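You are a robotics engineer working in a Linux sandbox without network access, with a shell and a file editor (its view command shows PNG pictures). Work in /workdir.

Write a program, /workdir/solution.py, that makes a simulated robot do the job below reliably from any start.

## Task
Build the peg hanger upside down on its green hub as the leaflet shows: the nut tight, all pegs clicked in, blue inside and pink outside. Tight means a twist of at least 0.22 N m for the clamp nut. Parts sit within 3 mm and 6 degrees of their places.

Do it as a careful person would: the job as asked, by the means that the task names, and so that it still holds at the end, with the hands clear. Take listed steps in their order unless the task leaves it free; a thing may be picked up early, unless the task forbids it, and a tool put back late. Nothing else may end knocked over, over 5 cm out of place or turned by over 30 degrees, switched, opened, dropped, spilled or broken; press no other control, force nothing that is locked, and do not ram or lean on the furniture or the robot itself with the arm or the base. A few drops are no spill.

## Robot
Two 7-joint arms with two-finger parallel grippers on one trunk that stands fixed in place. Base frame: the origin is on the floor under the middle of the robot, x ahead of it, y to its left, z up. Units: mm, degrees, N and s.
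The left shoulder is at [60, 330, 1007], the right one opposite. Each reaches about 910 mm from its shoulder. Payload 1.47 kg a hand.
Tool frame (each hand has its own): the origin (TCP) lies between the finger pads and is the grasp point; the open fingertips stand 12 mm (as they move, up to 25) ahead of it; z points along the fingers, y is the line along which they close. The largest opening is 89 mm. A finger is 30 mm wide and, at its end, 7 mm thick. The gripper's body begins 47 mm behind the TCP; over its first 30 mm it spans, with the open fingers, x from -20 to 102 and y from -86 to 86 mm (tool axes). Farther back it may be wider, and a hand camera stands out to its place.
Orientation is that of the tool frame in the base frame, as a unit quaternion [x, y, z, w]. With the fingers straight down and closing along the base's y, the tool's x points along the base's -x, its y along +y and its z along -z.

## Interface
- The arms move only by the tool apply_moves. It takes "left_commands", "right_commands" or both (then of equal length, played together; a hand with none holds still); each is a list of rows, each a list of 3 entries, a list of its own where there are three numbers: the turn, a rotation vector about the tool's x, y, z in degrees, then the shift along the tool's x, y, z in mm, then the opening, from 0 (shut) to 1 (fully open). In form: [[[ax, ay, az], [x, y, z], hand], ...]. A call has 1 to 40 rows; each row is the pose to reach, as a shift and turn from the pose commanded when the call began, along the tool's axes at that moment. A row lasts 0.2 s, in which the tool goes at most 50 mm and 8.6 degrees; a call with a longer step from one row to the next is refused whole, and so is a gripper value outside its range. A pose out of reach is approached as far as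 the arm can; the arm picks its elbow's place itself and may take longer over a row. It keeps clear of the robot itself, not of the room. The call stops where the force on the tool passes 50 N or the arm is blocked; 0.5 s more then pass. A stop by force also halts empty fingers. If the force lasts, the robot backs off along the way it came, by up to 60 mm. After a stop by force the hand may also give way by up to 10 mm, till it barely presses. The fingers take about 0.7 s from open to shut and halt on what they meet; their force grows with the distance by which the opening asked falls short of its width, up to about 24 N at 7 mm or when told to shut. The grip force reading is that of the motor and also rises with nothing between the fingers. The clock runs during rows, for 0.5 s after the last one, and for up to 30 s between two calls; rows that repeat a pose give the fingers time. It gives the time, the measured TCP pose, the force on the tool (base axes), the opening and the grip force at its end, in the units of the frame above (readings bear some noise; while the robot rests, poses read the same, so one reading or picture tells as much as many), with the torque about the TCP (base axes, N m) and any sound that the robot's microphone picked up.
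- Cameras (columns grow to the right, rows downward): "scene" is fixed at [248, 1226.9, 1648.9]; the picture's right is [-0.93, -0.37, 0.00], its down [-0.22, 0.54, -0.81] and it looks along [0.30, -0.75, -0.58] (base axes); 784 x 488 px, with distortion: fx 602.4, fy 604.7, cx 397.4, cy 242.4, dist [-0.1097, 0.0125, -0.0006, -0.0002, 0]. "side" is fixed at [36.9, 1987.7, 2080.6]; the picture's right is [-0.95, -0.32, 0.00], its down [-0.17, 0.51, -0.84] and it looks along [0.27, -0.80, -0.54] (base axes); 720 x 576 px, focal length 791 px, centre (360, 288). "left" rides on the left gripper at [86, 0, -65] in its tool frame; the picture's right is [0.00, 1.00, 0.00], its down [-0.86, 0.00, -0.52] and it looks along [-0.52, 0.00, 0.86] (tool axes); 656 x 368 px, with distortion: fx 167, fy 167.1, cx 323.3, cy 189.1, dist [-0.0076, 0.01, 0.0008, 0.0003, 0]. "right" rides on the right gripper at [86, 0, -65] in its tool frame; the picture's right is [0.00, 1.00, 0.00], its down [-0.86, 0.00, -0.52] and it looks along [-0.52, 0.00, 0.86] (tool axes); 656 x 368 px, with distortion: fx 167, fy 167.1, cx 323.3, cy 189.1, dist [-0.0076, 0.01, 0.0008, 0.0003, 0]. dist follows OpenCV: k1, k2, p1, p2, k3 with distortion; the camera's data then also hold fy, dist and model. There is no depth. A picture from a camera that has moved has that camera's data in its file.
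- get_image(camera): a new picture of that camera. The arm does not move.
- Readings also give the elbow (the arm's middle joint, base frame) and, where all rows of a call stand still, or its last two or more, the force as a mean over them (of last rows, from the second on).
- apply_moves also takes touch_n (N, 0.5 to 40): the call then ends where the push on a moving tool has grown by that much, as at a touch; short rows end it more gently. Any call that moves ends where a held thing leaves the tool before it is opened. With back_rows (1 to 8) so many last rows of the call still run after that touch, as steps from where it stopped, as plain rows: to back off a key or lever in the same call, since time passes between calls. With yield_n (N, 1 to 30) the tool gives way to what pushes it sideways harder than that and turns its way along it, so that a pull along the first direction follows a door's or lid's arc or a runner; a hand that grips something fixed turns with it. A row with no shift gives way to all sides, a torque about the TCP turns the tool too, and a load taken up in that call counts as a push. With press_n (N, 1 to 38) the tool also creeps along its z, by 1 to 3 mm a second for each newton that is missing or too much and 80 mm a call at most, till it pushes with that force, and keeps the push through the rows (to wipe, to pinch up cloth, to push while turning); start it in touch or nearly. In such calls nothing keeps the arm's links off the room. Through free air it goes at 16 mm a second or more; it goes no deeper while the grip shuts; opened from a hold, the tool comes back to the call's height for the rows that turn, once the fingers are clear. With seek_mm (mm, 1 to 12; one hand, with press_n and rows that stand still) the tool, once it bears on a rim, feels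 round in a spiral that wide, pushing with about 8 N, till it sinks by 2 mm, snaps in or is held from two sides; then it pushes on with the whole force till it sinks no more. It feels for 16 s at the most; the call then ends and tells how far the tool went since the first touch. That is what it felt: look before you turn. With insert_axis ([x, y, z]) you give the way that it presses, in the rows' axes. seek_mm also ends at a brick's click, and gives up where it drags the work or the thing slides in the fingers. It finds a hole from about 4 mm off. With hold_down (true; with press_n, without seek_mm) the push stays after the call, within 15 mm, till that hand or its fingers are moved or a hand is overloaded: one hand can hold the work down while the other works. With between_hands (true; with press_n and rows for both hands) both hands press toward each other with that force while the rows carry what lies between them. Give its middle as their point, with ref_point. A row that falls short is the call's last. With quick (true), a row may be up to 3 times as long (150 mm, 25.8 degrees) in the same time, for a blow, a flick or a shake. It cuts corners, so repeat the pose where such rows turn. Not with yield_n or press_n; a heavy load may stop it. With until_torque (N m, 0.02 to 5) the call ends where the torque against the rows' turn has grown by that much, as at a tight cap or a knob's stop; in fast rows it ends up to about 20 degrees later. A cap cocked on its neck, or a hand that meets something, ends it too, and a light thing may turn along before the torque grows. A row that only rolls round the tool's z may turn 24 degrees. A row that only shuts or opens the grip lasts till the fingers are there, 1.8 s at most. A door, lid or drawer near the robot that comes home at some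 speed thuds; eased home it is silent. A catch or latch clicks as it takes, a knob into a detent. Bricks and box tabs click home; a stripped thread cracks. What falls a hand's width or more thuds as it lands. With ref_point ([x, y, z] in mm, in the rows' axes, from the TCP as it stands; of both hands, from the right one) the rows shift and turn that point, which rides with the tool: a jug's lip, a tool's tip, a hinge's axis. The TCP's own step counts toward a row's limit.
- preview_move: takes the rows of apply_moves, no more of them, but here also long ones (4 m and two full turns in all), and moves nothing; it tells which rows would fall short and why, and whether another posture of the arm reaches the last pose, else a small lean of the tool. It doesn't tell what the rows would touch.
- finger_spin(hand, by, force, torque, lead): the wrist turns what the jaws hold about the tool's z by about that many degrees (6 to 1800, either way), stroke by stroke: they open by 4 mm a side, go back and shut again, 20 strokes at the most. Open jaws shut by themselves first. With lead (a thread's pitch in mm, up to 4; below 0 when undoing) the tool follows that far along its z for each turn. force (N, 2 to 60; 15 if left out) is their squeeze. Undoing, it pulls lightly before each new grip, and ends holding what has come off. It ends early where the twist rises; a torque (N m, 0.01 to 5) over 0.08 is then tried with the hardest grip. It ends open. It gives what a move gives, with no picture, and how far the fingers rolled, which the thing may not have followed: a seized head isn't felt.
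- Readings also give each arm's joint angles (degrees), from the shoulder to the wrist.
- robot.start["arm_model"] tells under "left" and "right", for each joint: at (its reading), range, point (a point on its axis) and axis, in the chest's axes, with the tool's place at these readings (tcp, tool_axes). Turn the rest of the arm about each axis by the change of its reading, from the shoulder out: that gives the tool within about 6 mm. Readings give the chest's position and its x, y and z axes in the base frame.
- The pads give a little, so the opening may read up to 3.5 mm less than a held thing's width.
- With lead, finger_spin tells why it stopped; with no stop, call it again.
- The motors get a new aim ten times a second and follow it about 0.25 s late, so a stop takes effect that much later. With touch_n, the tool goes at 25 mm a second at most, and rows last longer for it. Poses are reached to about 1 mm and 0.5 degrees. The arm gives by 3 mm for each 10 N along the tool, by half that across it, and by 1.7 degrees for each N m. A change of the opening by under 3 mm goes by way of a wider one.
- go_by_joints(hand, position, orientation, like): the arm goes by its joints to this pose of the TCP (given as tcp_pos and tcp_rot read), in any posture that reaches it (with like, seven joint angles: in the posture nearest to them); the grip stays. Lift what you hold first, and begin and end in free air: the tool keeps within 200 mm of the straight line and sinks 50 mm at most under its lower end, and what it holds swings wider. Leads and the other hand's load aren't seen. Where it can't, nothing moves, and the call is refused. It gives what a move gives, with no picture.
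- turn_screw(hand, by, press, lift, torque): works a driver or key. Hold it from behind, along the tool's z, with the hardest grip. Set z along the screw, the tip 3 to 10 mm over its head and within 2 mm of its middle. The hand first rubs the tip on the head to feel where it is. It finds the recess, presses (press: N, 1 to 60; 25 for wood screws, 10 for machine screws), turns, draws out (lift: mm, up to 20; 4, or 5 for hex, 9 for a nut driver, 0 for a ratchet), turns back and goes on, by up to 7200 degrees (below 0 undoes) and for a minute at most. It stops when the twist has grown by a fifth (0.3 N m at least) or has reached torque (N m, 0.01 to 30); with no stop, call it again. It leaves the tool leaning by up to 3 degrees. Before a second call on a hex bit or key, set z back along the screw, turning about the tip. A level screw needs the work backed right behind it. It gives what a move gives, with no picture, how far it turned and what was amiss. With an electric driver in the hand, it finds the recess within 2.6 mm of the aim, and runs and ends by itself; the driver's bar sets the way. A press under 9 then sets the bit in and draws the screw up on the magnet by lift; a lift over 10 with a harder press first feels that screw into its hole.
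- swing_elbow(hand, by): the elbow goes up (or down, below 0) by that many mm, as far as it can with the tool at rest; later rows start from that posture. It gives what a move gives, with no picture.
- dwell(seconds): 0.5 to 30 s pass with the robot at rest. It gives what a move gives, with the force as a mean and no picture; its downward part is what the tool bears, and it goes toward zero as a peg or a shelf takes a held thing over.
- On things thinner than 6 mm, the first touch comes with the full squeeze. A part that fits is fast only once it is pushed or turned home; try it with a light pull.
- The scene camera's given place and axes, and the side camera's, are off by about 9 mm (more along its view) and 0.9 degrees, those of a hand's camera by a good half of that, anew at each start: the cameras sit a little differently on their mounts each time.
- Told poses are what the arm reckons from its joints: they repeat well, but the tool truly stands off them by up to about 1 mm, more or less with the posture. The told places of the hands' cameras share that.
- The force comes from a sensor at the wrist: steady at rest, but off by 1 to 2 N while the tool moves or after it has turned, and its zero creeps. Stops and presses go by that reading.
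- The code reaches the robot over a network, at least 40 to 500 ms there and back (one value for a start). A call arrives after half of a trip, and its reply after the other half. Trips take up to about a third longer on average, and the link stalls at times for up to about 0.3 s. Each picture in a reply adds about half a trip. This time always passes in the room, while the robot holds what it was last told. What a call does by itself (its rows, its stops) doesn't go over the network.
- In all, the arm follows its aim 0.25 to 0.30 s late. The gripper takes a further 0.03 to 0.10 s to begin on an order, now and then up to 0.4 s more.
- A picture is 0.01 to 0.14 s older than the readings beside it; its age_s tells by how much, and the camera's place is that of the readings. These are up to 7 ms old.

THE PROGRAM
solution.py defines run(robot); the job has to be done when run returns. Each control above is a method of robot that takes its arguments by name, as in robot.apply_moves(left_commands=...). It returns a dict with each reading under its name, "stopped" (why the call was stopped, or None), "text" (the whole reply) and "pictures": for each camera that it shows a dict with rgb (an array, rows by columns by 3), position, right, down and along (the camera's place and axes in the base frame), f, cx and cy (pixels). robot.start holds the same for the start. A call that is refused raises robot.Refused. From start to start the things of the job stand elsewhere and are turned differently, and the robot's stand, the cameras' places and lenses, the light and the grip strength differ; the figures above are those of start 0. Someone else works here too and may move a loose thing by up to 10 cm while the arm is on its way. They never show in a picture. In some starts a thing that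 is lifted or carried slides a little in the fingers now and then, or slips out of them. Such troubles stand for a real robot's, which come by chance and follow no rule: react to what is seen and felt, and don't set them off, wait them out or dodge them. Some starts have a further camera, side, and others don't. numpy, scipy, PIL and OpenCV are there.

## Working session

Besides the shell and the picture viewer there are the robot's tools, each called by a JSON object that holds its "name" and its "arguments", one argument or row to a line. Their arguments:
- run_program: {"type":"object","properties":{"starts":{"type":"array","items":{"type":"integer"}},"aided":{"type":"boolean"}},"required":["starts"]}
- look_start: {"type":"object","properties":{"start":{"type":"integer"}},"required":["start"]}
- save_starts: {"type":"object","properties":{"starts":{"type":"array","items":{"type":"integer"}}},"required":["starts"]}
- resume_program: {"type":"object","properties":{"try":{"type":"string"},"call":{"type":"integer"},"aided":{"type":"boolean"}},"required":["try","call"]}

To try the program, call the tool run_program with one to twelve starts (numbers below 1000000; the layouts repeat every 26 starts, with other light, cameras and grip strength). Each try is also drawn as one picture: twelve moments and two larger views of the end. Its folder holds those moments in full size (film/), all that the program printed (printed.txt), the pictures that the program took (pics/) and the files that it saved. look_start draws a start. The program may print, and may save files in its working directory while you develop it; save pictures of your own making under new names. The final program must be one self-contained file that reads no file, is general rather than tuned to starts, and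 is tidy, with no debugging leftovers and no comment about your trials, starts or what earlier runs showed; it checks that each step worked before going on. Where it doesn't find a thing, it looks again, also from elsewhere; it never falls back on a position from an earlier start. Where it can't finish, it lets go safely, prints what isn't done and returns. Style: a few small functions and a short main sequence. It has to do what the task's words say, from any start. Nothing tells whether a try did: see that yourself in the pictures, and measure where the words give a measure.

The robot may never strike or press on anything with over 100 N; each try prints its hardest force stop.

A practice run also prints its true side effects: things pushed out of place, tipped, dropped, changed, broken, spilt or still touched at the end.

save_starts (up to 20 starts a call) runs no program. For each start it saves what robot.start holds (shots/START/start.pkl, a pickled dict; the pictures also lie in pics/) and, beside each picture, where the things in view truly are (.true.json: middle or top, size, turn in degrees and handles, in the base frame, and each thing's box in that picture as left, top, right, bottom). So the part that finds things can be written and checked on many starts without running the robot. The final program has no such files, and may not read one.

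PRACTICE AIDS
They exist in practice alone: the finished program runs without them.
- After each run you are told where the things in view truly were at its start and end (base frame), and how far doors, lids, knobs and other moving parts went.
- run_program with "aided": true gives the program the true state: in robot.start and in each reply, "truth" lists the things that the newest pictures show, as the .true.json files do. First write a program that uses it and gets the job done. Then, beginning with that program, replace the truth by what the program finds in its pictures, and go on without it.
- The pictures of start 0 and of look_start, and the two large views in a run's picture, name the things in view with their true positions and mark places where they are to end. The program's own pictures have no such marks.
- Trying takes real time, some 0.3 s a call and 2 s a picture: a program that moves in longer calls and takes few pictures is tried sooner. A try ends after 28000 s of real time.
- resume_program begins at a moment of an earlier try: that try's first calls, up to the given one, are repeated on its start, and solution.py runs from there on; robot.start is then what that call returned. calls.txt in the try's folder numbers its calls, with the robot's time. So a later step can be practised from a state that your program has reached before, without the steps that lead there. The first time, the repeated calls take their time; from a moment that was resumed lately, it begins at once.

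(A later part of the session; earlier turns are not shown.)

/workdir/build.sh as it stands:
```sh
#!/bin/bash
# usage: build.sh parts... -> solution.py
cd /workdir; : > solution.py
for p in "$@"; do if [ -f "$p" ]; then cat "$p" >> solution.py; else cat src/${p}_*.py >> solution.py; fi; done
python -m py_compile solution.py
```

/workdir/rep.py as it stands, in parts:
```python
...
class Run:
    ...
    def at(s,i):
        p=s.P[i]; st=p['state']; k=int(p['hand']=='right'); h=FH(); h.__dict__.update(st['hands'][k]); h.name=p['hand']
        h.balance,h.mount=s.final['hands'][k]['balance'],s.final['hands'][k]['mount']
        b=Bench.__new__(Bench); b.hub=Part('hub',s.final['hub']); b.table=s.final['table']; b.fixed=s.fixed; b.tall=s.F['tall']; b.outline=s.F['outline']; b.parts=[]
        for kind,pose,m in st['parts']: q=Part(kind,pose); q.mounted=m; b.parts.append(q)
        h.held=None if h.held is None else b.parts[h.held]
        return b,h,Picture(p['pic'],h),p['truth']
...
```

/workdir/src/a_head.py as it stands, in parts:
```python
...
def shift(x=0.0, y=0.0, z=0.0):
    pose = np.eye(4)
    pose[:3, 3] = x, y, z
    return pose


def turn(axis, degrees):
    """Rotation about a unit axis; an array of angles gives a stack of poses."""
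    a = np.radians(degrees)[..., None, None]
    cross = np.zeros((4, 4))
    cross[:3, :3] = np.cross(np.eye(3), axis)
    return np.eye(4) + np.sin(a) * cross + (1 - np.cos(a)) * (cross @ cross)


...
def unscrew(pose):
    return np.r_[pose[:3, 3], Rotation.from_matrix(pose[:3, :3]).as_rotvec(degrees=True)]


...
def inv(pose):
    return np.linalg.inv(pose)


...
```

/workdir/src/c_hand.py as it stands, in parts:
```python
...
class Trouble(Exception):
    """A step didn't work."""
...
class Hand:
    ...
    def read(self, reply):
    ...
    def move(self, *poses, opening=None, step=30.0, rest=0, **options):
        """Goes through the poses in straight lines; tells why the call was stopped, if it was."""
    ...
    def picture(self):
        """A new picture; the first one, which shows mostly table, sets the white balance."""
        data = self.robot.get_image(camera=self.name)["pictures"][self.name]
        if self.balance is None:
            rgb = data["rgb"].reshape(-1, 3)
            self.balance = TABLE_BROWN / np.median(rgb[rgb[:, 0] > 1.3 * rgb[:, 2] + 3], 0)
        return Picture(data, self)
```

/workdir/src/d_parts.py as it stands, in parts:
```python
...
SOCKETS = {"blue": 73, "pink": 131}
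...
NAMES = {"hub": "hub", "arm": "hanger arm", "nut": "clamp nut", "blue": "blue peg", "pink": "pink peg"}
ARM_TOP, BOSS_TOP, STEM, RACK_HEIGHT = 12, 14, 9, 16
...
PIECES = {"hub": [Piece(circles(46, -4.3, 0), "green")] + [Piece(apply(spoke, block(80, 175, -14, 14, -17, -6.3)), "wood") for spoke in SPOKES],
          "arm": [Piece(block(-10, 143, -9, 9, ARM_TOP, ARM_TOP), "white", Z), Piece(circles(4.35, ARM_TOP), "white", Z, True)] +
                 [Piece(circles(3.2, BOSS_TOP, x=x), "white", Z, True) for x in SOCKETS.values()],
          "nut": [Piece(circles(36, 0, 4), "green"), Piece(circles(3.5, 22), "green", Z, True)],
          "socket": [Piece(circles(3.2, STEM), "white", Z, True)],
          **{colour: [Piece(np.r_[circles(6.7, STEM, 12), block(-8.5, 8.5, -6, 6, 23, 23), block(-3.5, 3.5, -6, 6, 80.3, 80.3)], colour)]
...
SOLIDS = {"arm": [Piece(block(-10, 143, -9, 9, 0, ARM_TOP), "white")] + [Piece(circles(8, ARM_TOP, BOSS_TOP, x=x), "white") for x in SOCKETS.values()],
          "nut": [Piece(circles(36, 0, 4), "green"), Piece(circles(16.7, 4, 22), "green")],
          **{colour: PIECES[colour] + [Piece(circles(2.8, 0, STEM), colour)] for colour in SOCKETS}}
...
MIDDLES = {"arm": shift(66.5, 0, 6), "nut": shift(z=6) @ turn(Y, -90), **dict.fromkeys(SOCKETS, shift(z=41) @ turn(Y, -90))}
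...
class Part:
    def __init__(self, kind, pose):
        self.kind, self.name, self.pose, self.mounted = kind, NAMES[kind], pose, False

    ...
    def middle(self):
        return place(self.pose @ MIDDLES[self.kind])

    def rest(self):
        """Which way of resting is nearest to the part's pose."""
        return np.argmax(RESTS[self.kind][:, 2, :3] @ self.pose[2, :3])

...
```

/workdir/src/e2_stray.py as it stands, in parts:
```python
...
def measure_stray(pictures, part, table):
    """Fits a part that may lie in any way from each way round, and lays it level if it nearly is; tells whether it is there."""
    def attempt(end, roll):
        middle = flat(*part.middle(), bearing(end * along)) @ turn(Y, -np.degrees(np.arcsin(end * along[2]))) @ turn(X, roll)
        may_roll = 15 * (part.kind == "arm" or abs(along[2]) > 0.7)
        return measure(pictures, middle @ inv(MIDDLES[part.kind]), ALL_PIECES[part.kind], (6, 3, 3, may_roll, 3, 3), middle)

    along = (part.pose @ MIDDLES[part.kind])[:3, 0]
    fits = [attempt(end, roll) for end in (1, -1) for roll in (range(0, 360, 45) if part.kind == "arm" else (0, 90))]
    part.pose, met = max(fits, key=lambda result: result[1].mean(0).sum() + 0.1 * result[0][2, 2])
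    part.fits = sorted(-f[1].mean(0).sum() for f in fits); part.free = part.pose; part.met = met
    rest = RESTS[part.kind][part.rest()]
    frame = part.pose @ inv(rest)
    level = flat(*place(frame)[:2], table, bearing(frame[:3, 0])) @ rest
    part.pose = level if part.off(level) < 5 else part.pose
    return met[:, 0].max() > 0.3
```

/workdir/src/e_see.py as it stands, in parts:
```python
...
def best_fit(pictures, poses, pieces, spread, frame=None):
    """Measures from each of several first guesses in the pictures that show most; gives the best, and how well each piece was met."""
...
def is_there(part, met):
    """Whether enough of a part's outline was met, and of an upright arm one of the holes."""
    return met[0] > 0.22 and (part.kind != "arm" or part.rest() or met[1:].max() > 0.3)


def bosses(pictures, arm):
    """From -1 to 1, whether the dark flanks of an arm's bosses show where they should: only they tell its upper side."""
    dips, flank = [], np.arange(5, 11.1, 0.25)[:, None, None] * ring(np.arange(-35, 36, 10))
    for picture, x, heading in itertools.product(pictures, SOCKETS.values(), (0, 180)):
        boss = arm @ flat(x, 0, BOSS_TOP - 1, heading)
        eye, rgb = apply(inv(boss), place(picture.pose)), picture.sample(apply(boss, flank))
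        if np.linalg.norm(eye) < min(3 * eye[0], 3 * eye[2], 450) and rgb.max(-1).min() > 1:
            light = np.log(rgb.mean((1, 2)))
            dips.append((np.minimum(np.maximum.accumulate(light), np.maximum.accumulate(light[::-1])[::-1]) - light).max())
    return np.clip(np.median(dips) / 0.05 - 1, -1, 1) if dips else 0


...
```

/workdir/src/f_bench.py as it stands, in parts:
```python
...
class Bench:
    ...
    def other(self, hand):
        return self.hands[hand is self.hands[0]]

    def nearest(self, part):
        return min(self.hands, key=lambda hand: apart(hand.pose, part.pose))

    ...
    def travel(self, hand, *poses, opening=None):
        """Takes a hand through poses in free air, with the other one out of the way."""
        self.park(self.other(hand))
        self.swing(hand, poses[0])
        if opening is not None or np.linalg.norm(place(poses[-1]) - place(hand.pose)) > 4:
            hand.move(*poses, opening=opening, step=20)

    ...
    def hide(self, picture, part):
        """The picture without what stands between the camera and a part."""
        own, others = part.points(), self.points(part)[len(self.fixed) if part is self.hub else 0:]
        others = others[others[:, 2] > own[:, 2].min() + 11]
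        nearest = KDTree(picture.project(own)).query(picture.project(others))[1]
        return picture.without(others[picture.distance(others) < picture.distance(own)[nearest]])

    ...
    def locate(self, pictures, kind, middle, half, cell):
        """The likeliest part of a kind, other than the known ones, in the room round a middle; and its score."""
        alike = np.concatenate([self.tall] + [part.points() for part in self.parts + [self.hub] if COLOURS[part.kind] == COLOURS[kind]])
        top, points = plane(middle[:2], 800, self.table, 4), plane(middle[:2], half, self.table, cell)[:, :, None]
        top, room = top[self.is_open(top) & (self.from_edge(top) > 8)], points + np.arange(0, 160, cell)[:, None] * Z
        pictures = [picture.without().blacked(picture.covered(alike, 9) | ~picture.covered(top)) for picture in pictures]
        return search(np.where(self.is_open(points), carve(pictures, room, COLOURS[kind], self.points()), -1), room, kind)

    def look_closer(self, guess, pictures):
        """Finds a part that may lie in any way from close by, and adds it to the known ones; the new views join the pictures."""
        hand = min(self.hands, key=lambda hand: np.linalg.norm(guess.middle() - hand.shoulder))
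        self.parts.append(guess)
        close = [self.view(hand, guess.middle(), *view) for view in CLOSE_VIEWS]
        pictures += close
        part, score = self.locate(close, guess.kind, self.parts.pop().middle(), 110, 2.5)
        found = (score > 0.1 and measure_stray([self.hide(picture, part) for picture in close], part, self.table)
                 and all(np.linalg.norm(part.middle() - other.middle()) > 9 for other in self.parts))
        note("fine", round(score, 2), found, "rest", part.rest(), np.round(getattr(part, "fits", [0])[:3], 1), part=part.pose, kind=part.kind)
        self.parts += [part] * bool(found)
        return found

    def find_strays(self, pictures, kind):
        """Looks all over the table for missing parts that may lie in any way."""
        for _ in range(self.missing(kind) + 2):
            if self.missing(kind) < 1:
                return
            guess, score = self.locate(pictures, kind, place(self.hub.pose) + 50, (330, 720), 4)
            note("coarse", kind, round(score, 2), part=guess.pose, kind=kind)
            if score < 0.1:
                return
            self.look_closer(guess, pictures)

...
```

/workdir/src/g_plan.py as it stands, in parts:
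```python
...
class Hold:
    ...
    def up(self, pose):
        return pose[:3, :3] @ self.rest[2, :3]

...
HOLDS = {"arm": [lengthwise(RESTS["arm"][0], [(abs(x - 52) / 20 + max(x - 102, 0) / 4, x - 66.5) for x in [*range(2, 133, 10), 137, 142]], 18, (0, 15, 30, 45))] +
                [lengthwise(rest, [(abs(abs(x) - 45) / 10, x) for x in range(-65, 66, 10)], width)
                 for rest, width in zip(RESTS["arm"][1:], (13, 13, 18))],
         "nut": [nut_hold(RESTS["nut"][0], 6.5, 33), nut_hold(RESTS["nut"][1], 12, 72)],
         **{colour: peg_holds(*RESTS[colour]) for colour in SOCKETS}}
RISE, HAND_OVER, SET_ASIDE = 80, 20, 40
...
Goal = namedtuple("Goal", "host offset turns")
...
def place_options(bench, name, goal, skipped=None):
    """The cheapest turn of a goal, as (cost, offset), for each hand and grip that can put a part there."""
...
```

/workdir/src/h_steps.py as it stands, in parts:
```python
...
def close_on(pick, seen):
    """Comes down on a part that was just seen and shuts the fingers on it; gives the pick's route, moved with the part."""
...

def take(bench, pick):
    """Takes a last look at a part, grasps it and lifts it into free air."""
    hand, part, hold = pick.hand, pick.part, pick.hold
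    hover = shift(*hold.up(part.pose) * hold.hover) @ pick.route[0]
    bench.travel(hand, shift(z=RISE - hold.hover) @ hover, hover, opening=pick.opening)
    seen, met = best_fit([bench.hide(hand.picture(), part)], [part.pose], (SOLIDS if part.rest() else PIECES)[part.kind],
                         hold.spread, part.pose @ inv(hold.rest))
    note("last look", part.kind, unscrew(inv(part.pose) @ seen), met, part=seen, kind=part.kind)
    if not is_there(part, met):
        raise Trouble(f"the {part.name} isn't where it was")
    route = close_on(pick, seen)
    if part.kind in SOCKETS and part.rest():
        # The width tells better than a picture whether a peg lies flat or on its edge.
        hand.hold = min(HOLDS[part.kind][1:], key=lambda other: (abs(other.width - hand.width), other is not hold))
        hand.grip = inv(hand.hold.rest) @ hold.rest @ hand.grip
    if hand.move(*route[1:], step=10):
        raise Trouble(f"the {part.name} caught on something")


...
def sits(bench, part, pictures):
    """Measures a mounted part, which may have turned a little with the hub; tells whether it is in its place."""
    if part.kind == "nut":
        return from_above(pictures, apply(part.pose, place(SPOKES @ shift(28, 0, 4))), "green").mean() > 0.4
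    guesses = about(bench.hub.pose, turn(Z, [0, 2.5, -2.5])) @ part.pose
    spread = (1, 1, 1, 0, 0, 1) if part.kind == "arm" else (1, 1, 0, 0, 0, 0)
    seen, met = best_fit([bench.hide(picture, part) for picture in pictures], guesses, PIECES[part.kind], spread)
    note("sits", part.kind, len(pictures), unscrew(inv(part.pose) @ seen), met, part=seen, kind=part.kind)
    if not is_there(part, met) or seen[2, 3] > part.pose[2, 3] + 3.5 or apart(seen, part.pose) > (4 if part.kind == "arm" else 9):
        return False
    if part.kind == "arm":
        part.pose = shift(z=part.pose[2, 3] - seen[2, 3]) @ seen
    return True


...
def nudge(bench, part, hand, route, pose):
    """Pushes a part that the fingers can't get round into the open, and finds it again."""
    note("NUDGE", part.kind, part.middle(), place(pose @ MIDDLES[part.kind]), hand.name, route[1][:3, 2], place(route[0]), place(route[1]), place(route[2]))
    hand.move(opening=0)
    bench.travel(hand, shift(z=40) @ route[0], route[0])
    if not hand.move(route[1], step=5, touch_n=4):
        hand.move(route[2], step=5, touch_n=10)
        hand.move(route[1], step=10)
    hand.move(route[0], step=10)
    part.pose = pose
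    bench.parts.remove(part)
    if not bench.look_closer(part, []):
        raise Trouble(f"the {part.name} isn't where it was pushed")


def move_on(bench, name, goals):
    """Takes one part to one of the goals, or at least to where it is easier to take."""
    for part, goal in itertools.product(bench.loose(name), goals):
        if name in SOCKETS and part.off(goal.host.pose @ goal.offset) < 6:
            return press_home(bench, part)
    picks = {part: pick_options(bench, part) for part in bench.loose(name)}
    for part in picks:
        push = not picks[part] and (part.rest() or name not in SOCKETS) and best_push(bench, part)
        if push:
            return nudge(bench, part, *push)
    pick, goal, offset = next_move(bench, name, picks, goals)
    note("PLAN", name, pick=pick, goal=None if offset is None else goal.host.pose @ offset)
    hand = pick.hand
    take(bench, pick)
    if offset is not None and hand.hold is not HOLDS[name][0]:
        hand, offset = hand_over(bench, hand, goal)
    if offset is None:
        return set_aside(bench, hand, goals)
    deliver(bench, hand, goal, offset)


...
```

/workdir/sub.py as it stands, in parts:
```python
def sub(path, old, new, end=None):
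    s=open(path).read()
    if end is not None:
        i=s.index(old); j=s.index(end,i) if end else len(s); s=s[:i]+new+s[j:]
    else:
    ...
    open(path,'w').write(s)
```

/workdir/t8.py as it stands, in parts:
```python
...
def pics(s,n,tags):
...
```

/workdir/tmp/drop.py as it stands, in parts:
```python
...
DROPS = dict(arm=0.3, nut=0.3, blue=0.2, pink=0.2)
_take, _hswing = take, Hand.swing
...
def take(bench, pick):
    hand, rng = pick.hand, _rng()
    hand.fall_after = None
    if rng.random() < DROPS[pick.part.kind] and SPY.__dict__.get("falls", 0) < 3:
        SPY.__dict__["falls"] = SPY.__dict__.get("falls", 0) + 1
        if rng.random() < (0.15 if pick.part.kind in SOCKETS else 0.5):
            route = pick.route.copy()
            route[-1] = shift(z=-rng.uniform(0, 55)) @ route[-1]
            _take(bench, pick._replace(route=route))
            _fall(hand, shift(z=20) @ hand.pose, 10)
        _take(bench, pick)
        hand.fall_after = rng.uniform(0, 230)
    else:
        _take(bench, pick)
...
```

```bash
cd /workdir; export OMP_NUM_THREADS=1; python - <<'E'
from sub import sub
sub('src/e_see.py','''    return np.clip(np.median(dips) / 0.05 - 1, -1, 1) if dips else 0''','''    return min(np.minimum(dips, 0.15).mean() / 0.03 - 1, 1) if dips else 0''')
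sub('src/d_parts.py','''        self.kind, self.name, self.pose, self.mounted = kind, NAMES[kind], pose, False''','''        self.kind, self.name, self.pose = kind, NAMES[kind], pose
        self.mounted = self.seen_close = False''')
sub('src/e2_stray.py','''    along = (part.pose''','''    def merit(pose, met):
        return met.mean(0).sum() + 0.1 * pose[2, 2] + 0.4 * (part.kind == "arm" and bosses(pictures, pose))

    along = (part.pose''')
sub('src/e2_stray.py','''    part.pose, met = max(fits, key=lambda result: result[1].mean(0).sum() + 0.1 * result[0][2, 2])
    part.fits = sorted(-f[1].mean(0).sum() for f in fits); part.free = part.pose; part.met = met
''','''    part.pose, met = max(fits, key=lambda result: merit(*result))
    note("fits", sorted(((round(float(merit(*f)), 1), int(Part(part.kind, f[0]).rest())) for f in fits), reverse=True)[:6], met[:, 0])
''')
sub('src/f_bench.py','''        part, score = self.locate(close, guess.kind, self.parts.pop().middle(), 110, 2.5)''','''    def find_strays(''',end=None) if 0 else None
s=open('src/f_bench.py').read()
a=s.index('        part, score = self.locate(close'); b=s.index('    def find_strays(')
s=s[:a]+'''        better, score = self.locate(close, guess.kind, self.parts.pop().middle(), 110, 2.5)
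        for part in (better, guess) if score > 0.1 else ():
            part.seen_close = (measure_stray([self.hide(picture, part) for picture in close], part, self.table)
                               and all(np.linalg.norm(part.middle() - other.middle()) > 9 for other in self.parts))
            note("fine", round(score, 2), part.seen_close, "rest", part.rest(), part=part.pose, kind=part.kind)
            if part.seen_close:
                self.parts.append(part)
                return True

    def find_again(self, part):
        self.parts.remove(part)
        if not self.look_closer(part, []):
            raise Trouble(f"the {part.name} isn't where it should be")

'''+s[b:]
open('src/f_bench.py','w').write(s)
s=open('src/h_steps.py').read()
a=s.index('def take(bench, pick):'); b=s.index('    route = close_on(pick, seen)\n    if part.kind in SOCKETS and')
s=s[:a]+'''def last_look(bench, pick):
    """Brings the hand over a part and measures its pose; gives None if it doesn't seem to lie there as was thought."""
    hand, part, hold = pick.hand, pick.part, pick.hold
    hover = shift(*hold.up(part.pose) * hold.hover) @ pick.route[0]
    bench.travel(hand, shift(z=RISE - hold.hover) @ hover, hover, opening=pick.opening)
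    pictures = [bench.hide(hand.picture(), part)]
    seen, met = best_fit(pictures, [part.pose], (SOLIDS if part.rest() else PIECES)[part.kind], hold.spread, part.pose @ inv(hold.rest))
    note("last look", part.kind, unscrew(inv(part.pose) @ seen), met, part.kind == "arm" and round(bosses(pictures, seen), 1), part=seen, kind=part.kind)
    if is_there(part, met) and (part.kind != "arm" or part.seen_close or bosses(pictures, seen) >= 0):
        return seen


def take(pick, seen):
    """Grasps a part and lifts it into free air."""
    hand, part, hold = pick.hand, pick.part, pick.hold
'''+s[b:]
s=s.replace('''    part.pose = pose
    bench.parts.remove(part)
    if not bench.look_closer(part, []):
        raise Trouble(f"the {part.name} isn't where it was pushed")
''','''    part.pose = pose
    bench.find_again(part)
''')
s=s.replace('''    hand = pick.hand
    take(bench, pick)
''','''    hand, seen = pick.hand, last_look(bench, pick)
    if seen is None:
        return bench.find_again(pick.part)
    take(pick, seen)
''')
s=s.replace('''    seen, met = best_fit([bench.hide(picture, part) for picture in pictures], guesses, PIECES[part.kind], spread)
    note("sits", part.kind, len(pictures), unscrew(inv(part.pose) @ seen), met, part=seen, kind=part.kind)
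''','''    pictures = [bench.hide(picture, part) for picture in pictures]
    seen, met = best_fit(pictures, guesses, PIECES[part.kind], spread)
    note("sits", part.kind, len(pictures), unscrew(inv(part.pose) @ seen), met, part.kind == "arm" and round(bosses(pictures, seen), 1), part=seen, kind=part.kind)
''')
s=s.replace('''    if part.kind == "arm":
        part.pose = shift(z=part.pose[2, 3] - seen[2, 3]) @ seen
    return True
''','''    if part.kind == "arm":
        part.pose = shift(z=part.pose[2, 3] - seen[2, 3]) @ seen
    return part.kind != "arm" or bosses(pictures, seen) >= 0
''')
open('src/h_steps.py','w').write(s)
s=open('tmp/drop.py').read()
s=s.replace('def take(bench, pick):','def take(pick, seen):').replace('_take(bench, pick._replace(route=route))','_take(pick._replace(route=route), seen)').replace('_take(bench, pick)','_take(pick, seen)')
open('tmp/drop.py','w').write(s)
E
cat > t76.py <<'E'
# replay look_closer: t76.py RUN kind first_close_pic n_survey_pics
from rep import *
import rep,sys
def note(*a,part=None,kind=None):
    print(*a, '' if part is None else (Part(kind,part).middle().round(1), (part@MIDDLES[kind])[:3,0].round(2)))
rep.note=note
r=Run(sys.argv[1]); kind=sys.argv[2]; i=int(sys.argv[3])
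b,h,p,t=r.at(i); guess=b.parts.pop(); close=[r.at(k)[2] for k in range(i,i+5)]; it=iter(close)
b.view=lambda *a: next(it); h.shoulder=np.zeros(3); b.hands=[h]
print('truth',[(x['centre'],x['tilt']) for x in t if np.linalg.norm(x['centre']-guess.middle())<30]); print('guess',guess.kind,guess.middle(),(guess.pose@MIDDLES[kind])[:3,0])
t0=time.time(); print(b.look_closer(guess,[]),time.time()-t0)
E
f(){ sed -n "$2,+30p" runs/033_start$1/trace.txt | grep pic | head -1 | awk '{print $4}'; }
python t76.py 033_start75 nut 89; python t76.py 033_start75 nut $(f 75 522);  python t76.py 033_start75 nut $(f 75 540); python t76.py 033_start58 nut $(f 58 925); python t76.py 033_start60 arm $(f 60 533); python t76.py 033_start65 arm $(f 65 280); python t76.py 033_start73 arm $(f 73 413);  python t76.py 033_start64 arm $(f 64 109)
```

```text
truth [([634.0, 82.0, 823.0], 16)]
guess nut [633.34  81.87 818.36] [-0.1   0.35  0.93]
fits [(0.3, 0), (0.3, 0), (0.2, 1), (0.1, 1)] [0.06 0.07 0.04 0.13 0.07] 
fine 0.51 False rest 0 (array([623.8,  91.8, 822.5]), array([-0.17,  0.75,  0.64]))
fits [(1.6, 0), (1.6, 0), (0.4, 1), (0.4, 1)] [0.62 0.31 0.61 0.39 0.35] 
fine 0.51 True rest 0 (array([633.9,  81.4, 819.1]), array([-0.07,  0.27,  0.96]))
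True 3.2913684844970703
truth [([634.0, 82.0, 823.0], 16)]
guess nut [633.18  82.8  818.11] [-0.09  0.38  0.92]
fits [(0.3, 0), (0.3, 0), (0.1, 1), (0.1, 1)] [0.06 0.02 0.07 0.15 0.09] 
fine 0.5 False rest 0 (array([624.2,  92.8, 822.5]), array([-0.15,  0.75,  0.64]))
fits [(1.7, 0), (1.7, 0), (0.4, 1), (0.3, 1)] [0.52 0.42 0.54 0.46 0.37] 
fine 0.5 True rest 0 (array([633.9,  81.4, 819. ]), array([-0.07,  0.26,  0.96]))
True 3.2936530113220215
truth [([634.0, 82.0, 823.0], 16)]
guess nut [633.08  83.04 817.94] [-0.09  0.39  0.92]
fits [(0.3, 0), (0.3, 0), (0.1, 1), (0.1, 1)] [0.08 0.05 0.04 0.13 0.09] 
fine 0.5 False rest 0 (array([623.5,  92.3, 822.2]), array([-0.16,  0.75,  0.64]))
fits [(1.6, 0), (1.6, 0), (0.4, 1), (0.4, 1)] [0.53 0.42 0.57 0.47 0.35] 
fine 0.5 True rest 0 (array([633.8,  81.5, 819. ]), array([-0.07,  0.27,  0.96]))
True 3.49570894241333
truth [([456.0, 266.0, 731.0], 180)]
guess nut [455.8  264.88 737.53] [ 0.01 -0.06 -1.  ]
fits [(1.7, 1), (1.7, 1), (1.2, 0), (1.2, 0)] [0.94 0.73 1.   0.94 1.  ] 
fine 0.84 True rest 1 (array([456.3, 265.2, 736.9]), array([ 0., -0., -1.]))
True 2.071084976196289
truth [([535.0, 319.0, 729.0], 90)]
guess arm [532.7  323.14 730.88] [-0.64  0.77 -0.  ]
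fits [(2.8, 2), (2.8, 2), (1.7, 1), (1.6, 1), (1.5, 1), (1.5, 1)] [0.56 0.87 0.88 0.97 0.95] 
fine 0.71 True rest 2 (array([535.1, 319.7, 729.1]), array([-0.65,  0.76,  0.  ]))
True 10.21453046798706
truth [([587.0, 280.0, 729.0], 90)]
guess arm [586.31 279.83 729.65] [-0.45  0.89  0.  ]
fits [(1.8, 1), (1.5, 1), (1.2, 1), (1.0, 1), (0.9, 1), (0.8, 2)] [0.36 0.4  0.53 0.51 0.87] 
fine 0.71 True rest 1 (array([588.3, 280.5, 728.9]), array([-0.45,  0.89,  0.  ]))
True 9.049500465393066
truth [([438.0, 204.0, 729.0], 90)]
guess arm [435.4  203.55 731.38] [ 0.44  0.9  -0.  ]
fits [(2.4, 1), (2.3, 1), (1.6, 2), (1.6, 2), (1.3, 2), (1.3, 2)] [0.86 0.53 0.6  0.96 1.  ] 
fine 0.69 True rest 1 (array([436.2, 205.1, 729.7]), array([0.42, 0.91, 0.  ]))
True 9.773079872131348
truth []
guess arm [728.6  144.51 726.75] [0.03 1.   0.  ]
fits [(3.5, 0), (2.7, 3), (1.2, 1), (1.1, 3), (1.0, 2), (1.0, 1)] [0.41 0.68 0.52 0.66 0.68] 
fine 0.61 True rest 0 (array([773.6,  63.8, 726.8]), array([0.32, 0.95, 0.  ]))
True 8.943042516708374
```

```bash
cd /workdir; export OMP_NUM_THREADS=1; cat > t77.py <<'E'
import pickle,sys
for name in sys.argv[1:]:
    P=pickle.load(open(f'runs/{name}/pics.pkl','rb')); out=[]
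    for i,p in enumerate(P):
        t=p['truth'] or []; n=[x for x in t if 'nut' in x['name']]; h=[x for x in t if 'hub' in x['name']]
        if n and abs(n[0]['centre'][2]-817)<1.5:
            v=(n[0]['yaw'],h[0]['yaw'] if h else None)
            if not out or out[-1][1]!=v: out.append((i,v))
    print(name,' '.join(f"{i}:{a}/{b}" for i,(a,b) in out))
E
python t77.py 033_start{55,56,60,63,65,68,73,77}; grep -h -A1 "finge" runs/033_start{55,56}/trace.txt | cut -c1-420
```

```text
033_start55 64:-51.0/None 71:-52.0/None 172:-51.0/None 175:-52.0/None
033_start56 46:-19.0/None 53:-21.0/None 56:-20.0/None 59:-21.0/None 174:-20.0/None 189:-21.0/None 198:-20.0/None
033_start60 122:-45.0/None 134:-46.0/None 140:-45.0/None
033_start63 82:-161.0/None 89:-162.0/None
033_start65 88:-131.0/None 95:-132.0/None
033_start68 73:12.0/None 83:11.0/None 86:12.0/None
033_start73 109:-98.0/None 116:-99.0/None 119:-100.0/None 122:-99.0/None 143:-100.0/None
033_start77 57:135.0/None 64:133.0/None 67:134.0/None 70:133.0/None 136:134.0/None
   # TROUBLE a part slipped out of the fingers
251 384.3 apply l 1r  [322.2, 461.7, 824.2] F [-0.4, -0.1, -0.6] w 0.0  
--
339 557.8 finge l  {'by': 720, 'force': 20, 'torque': 0.3, 'lead': 1.25} [442.1, 49.8, 841.6] F [-1.3, 5.6, -1.4] w 49.7 ['fingers rolled: 720.0', 'strokes: 5'] 
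340 558.6 apply l 1r {'touch_n': 3} [442.3, 51.2, 840.3] F [0.5, 0.3, 0.2] w 49.7  
341 608.8 finge l  {'by': 720, 'force': 20, 'torque': 0.3, 'lead': 1.25} [442.1, 50.1, 841.1] F [-0.2, 0.0, -0.1] w 48.3 ['fingers rolled: 720.0', 'strokes: 5'] 
342 609.7 apply l 2r {'touch_n': 3} [442.4, 51.5, 838.7] F [0.2, 0.2, 0.3] w 48.3  
343 660.5 finge l  {'by': 720, 'force': 20, 'torque': 0.3, 'lead': 1.25} [442.9, 50.9, 838.3] F [0.3, -0.1, 0.5] w 48.9 ['fingers rolled: 720.0', 'strokes: 5'] 
344 661.5 apply l 2r {'touch_n': 3} [442.0, 51.9, 835.5] F [-0.1, -0.1, -0.1] w 48.9  
345 682.2 finge l  {'by': 720, 'force': 20, 'torque': 0.3, 'lead': 1.25} [442.4, 50.8, 835.9] F [1.3, -5.9, 0.9] w 48.3 ['fingers rolled: 10.0', 'strokes: 2', 'stopped: the twist at the wrist rose to the torque asked for'] 
346 683.5 apply l 1r  [442.4, 50.8, 835.9] F [1.3, -5.9, 0.6] w 45.9  
--
   # TROUBLE a part slipped out of the fingers
617 1101.3 apply r 3r  [519.9, -209.3, 967.3] F [-0.1, 0.0, 0.1] w 0.0  
--
   # TROUBLE a part slipped out of the fingers
753 1288.9 apply l 2r  [562.5, -88.6, 886.0] F [0.4, 0.1, -0.5] w 0.0  
--
240 424.9 finge l  {'by': 720, 'force': 20, 'torque': 0.3, 'lead': 1.25} [642.5, -0.5, 841.4] F [-0.6, 0.3, 0.3] w 48.4 ['fingers rolled: 720.0', 'strokes: 5'] 
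241 425.8 apply l 1r {'touch_n': 3} [642.4, -0.2, 840.5] F [0.3, 0.0, 0.0] w 48.4  
242 476.9 finge l  {'by': 720, 'force': 20, 'torque': 0.3, 'lead': 1.25} [641.9, -0.3, 841.1] F [-0.3, 0.0, -0.1] w 48.4 ['fingers rolled: 720.0', 'strokes: 5'] 
243 477.9 apply l 2r {'touch_n': 3} [642.3, -0.9, 837.4] F [0.2, -0.1, 0.0] w 48.4  
244 528.6 finge l  {'by': 720, 'force': 20, 'torque': 0.3, 'lead': 1.25} [642.8, -0.8, 838.0] F [0.1, 0.1, -0.1] w 48.4 ['fingers rolled: 720.0', 'strokes: 5'] 
245 529.7 apply l 2r {'touch_n': 3} [641.8, -0.6, 835.8] F [0.2, -0.1, 0.1] w 48.4  
246 550.8 finge l  {'by': 720, 'force': 20, 'torque': 0.3, 'lead': 1.25} [641.6, -0.6, 836.0] F [0.5, 0.2, -0.4] w 48.4 ['fingers rolled: 10.0', 'strokes: 2', 'stopped: the twist at the wrist rose to the torque asked for'] 
247 551.6 apply l 1r  [641.6, -0.6, 836.0] F [0.3, 0.1, -0.3] w 45.5  
--
   # TROUBLE a part slipped out of the fingers
414 831.9 apply r 2r  [680.1, -163.3, 925.2] F [1.1, 0.9, -0.7] w 0.0  
--
   # TROUBLE a part slipped out of the fingers
555 1052.7 go_by l   [645.6, 28.8, 922.2] F [0.2, 0.0, -0.2] w 0.0  
--
   # TROUBLE a part slipped out of the fingers
745 1362.1 apply r 1r  [640.4, -265.0, 907.4] F [-0.1, 0.0, 0.0] w 0.0  
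```

```bash
cd /workdir; export OMP_NUM_THREADS=1; cat > tmp/short.py <<'E'

# dev only: more falls of arms and nut; stops after the first align and tries the nut's tightness
if int(abs(0)) == 0:
    _mount = mount
    def mount(bench, name, goals):
        if name != "blue":
            if name == "nut": SPY.__dict__["falls"] = min(SPY.__dict__.get("falls", 0), 1); DROPS["nut"] = 0.3 if abs(bench.hub.pose[0, 3] - 493) < 3 else 0.8
            return _mount(bench, name, goals)
        hand = bench.nearest(bench.hub); nut = [p for p in bench.parts if p.kind == "nut"][0]
        goal = Goal(bench.hub, shift(z=ARM_TOP), [(abs(yaw) / 90, yaw) for yaw in range(-180, 180, 15)])
        (hand, i), (c, off) = min(place_options(bench, "nut", goal, nut).items(), key=lambda w: w[1][0])
        tool = bench.hub.pose @ off @ HOLDS["nut"][0].grips[0]
        def yaw():
            hand.picture(); return [(t["name"][:5], t["yaw"]) for t in SPY.truth if "nut" in t["name"] or "hub" in t["name"]]
        bench.travel(hand, shift(z=30) @ tool, opening=48); a = yaw()
        hand.move(tool, step=3, touch_n=4); hand.move(opening=0)
        r0 = SPY.dwell(seconds=0.5); p0 = hand.pose
        hand.move(*[hand.pose @ turn(Z, k) for k in np.arange(0.5, 15, 0.5)], until_torque=0.25)
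        r1 = SPY.dwell(seconds=0.5); b = yaw()
        print("TIGHT", a, b, "turned", round(unscrew(inv(p0) @ hand.pose)[5], 1), "torque", round(r1[hand.name + "_ft_torque"][2] - r0[hand.name + "_ft_torque"][2], 2), "until" in hand.text or hand.text[-120:].split("\n")[-1][:60])
        hand.move(opening=48); hand.move(shift(z=40) @ hand.pose)
        raise Trouble("end of the experiment")
E
./build.sh a b c d e e2 f g h tmp/spy.py tmp/drop.py tmp/short.py; python -c "import solution"
```

```text
(no output)
```

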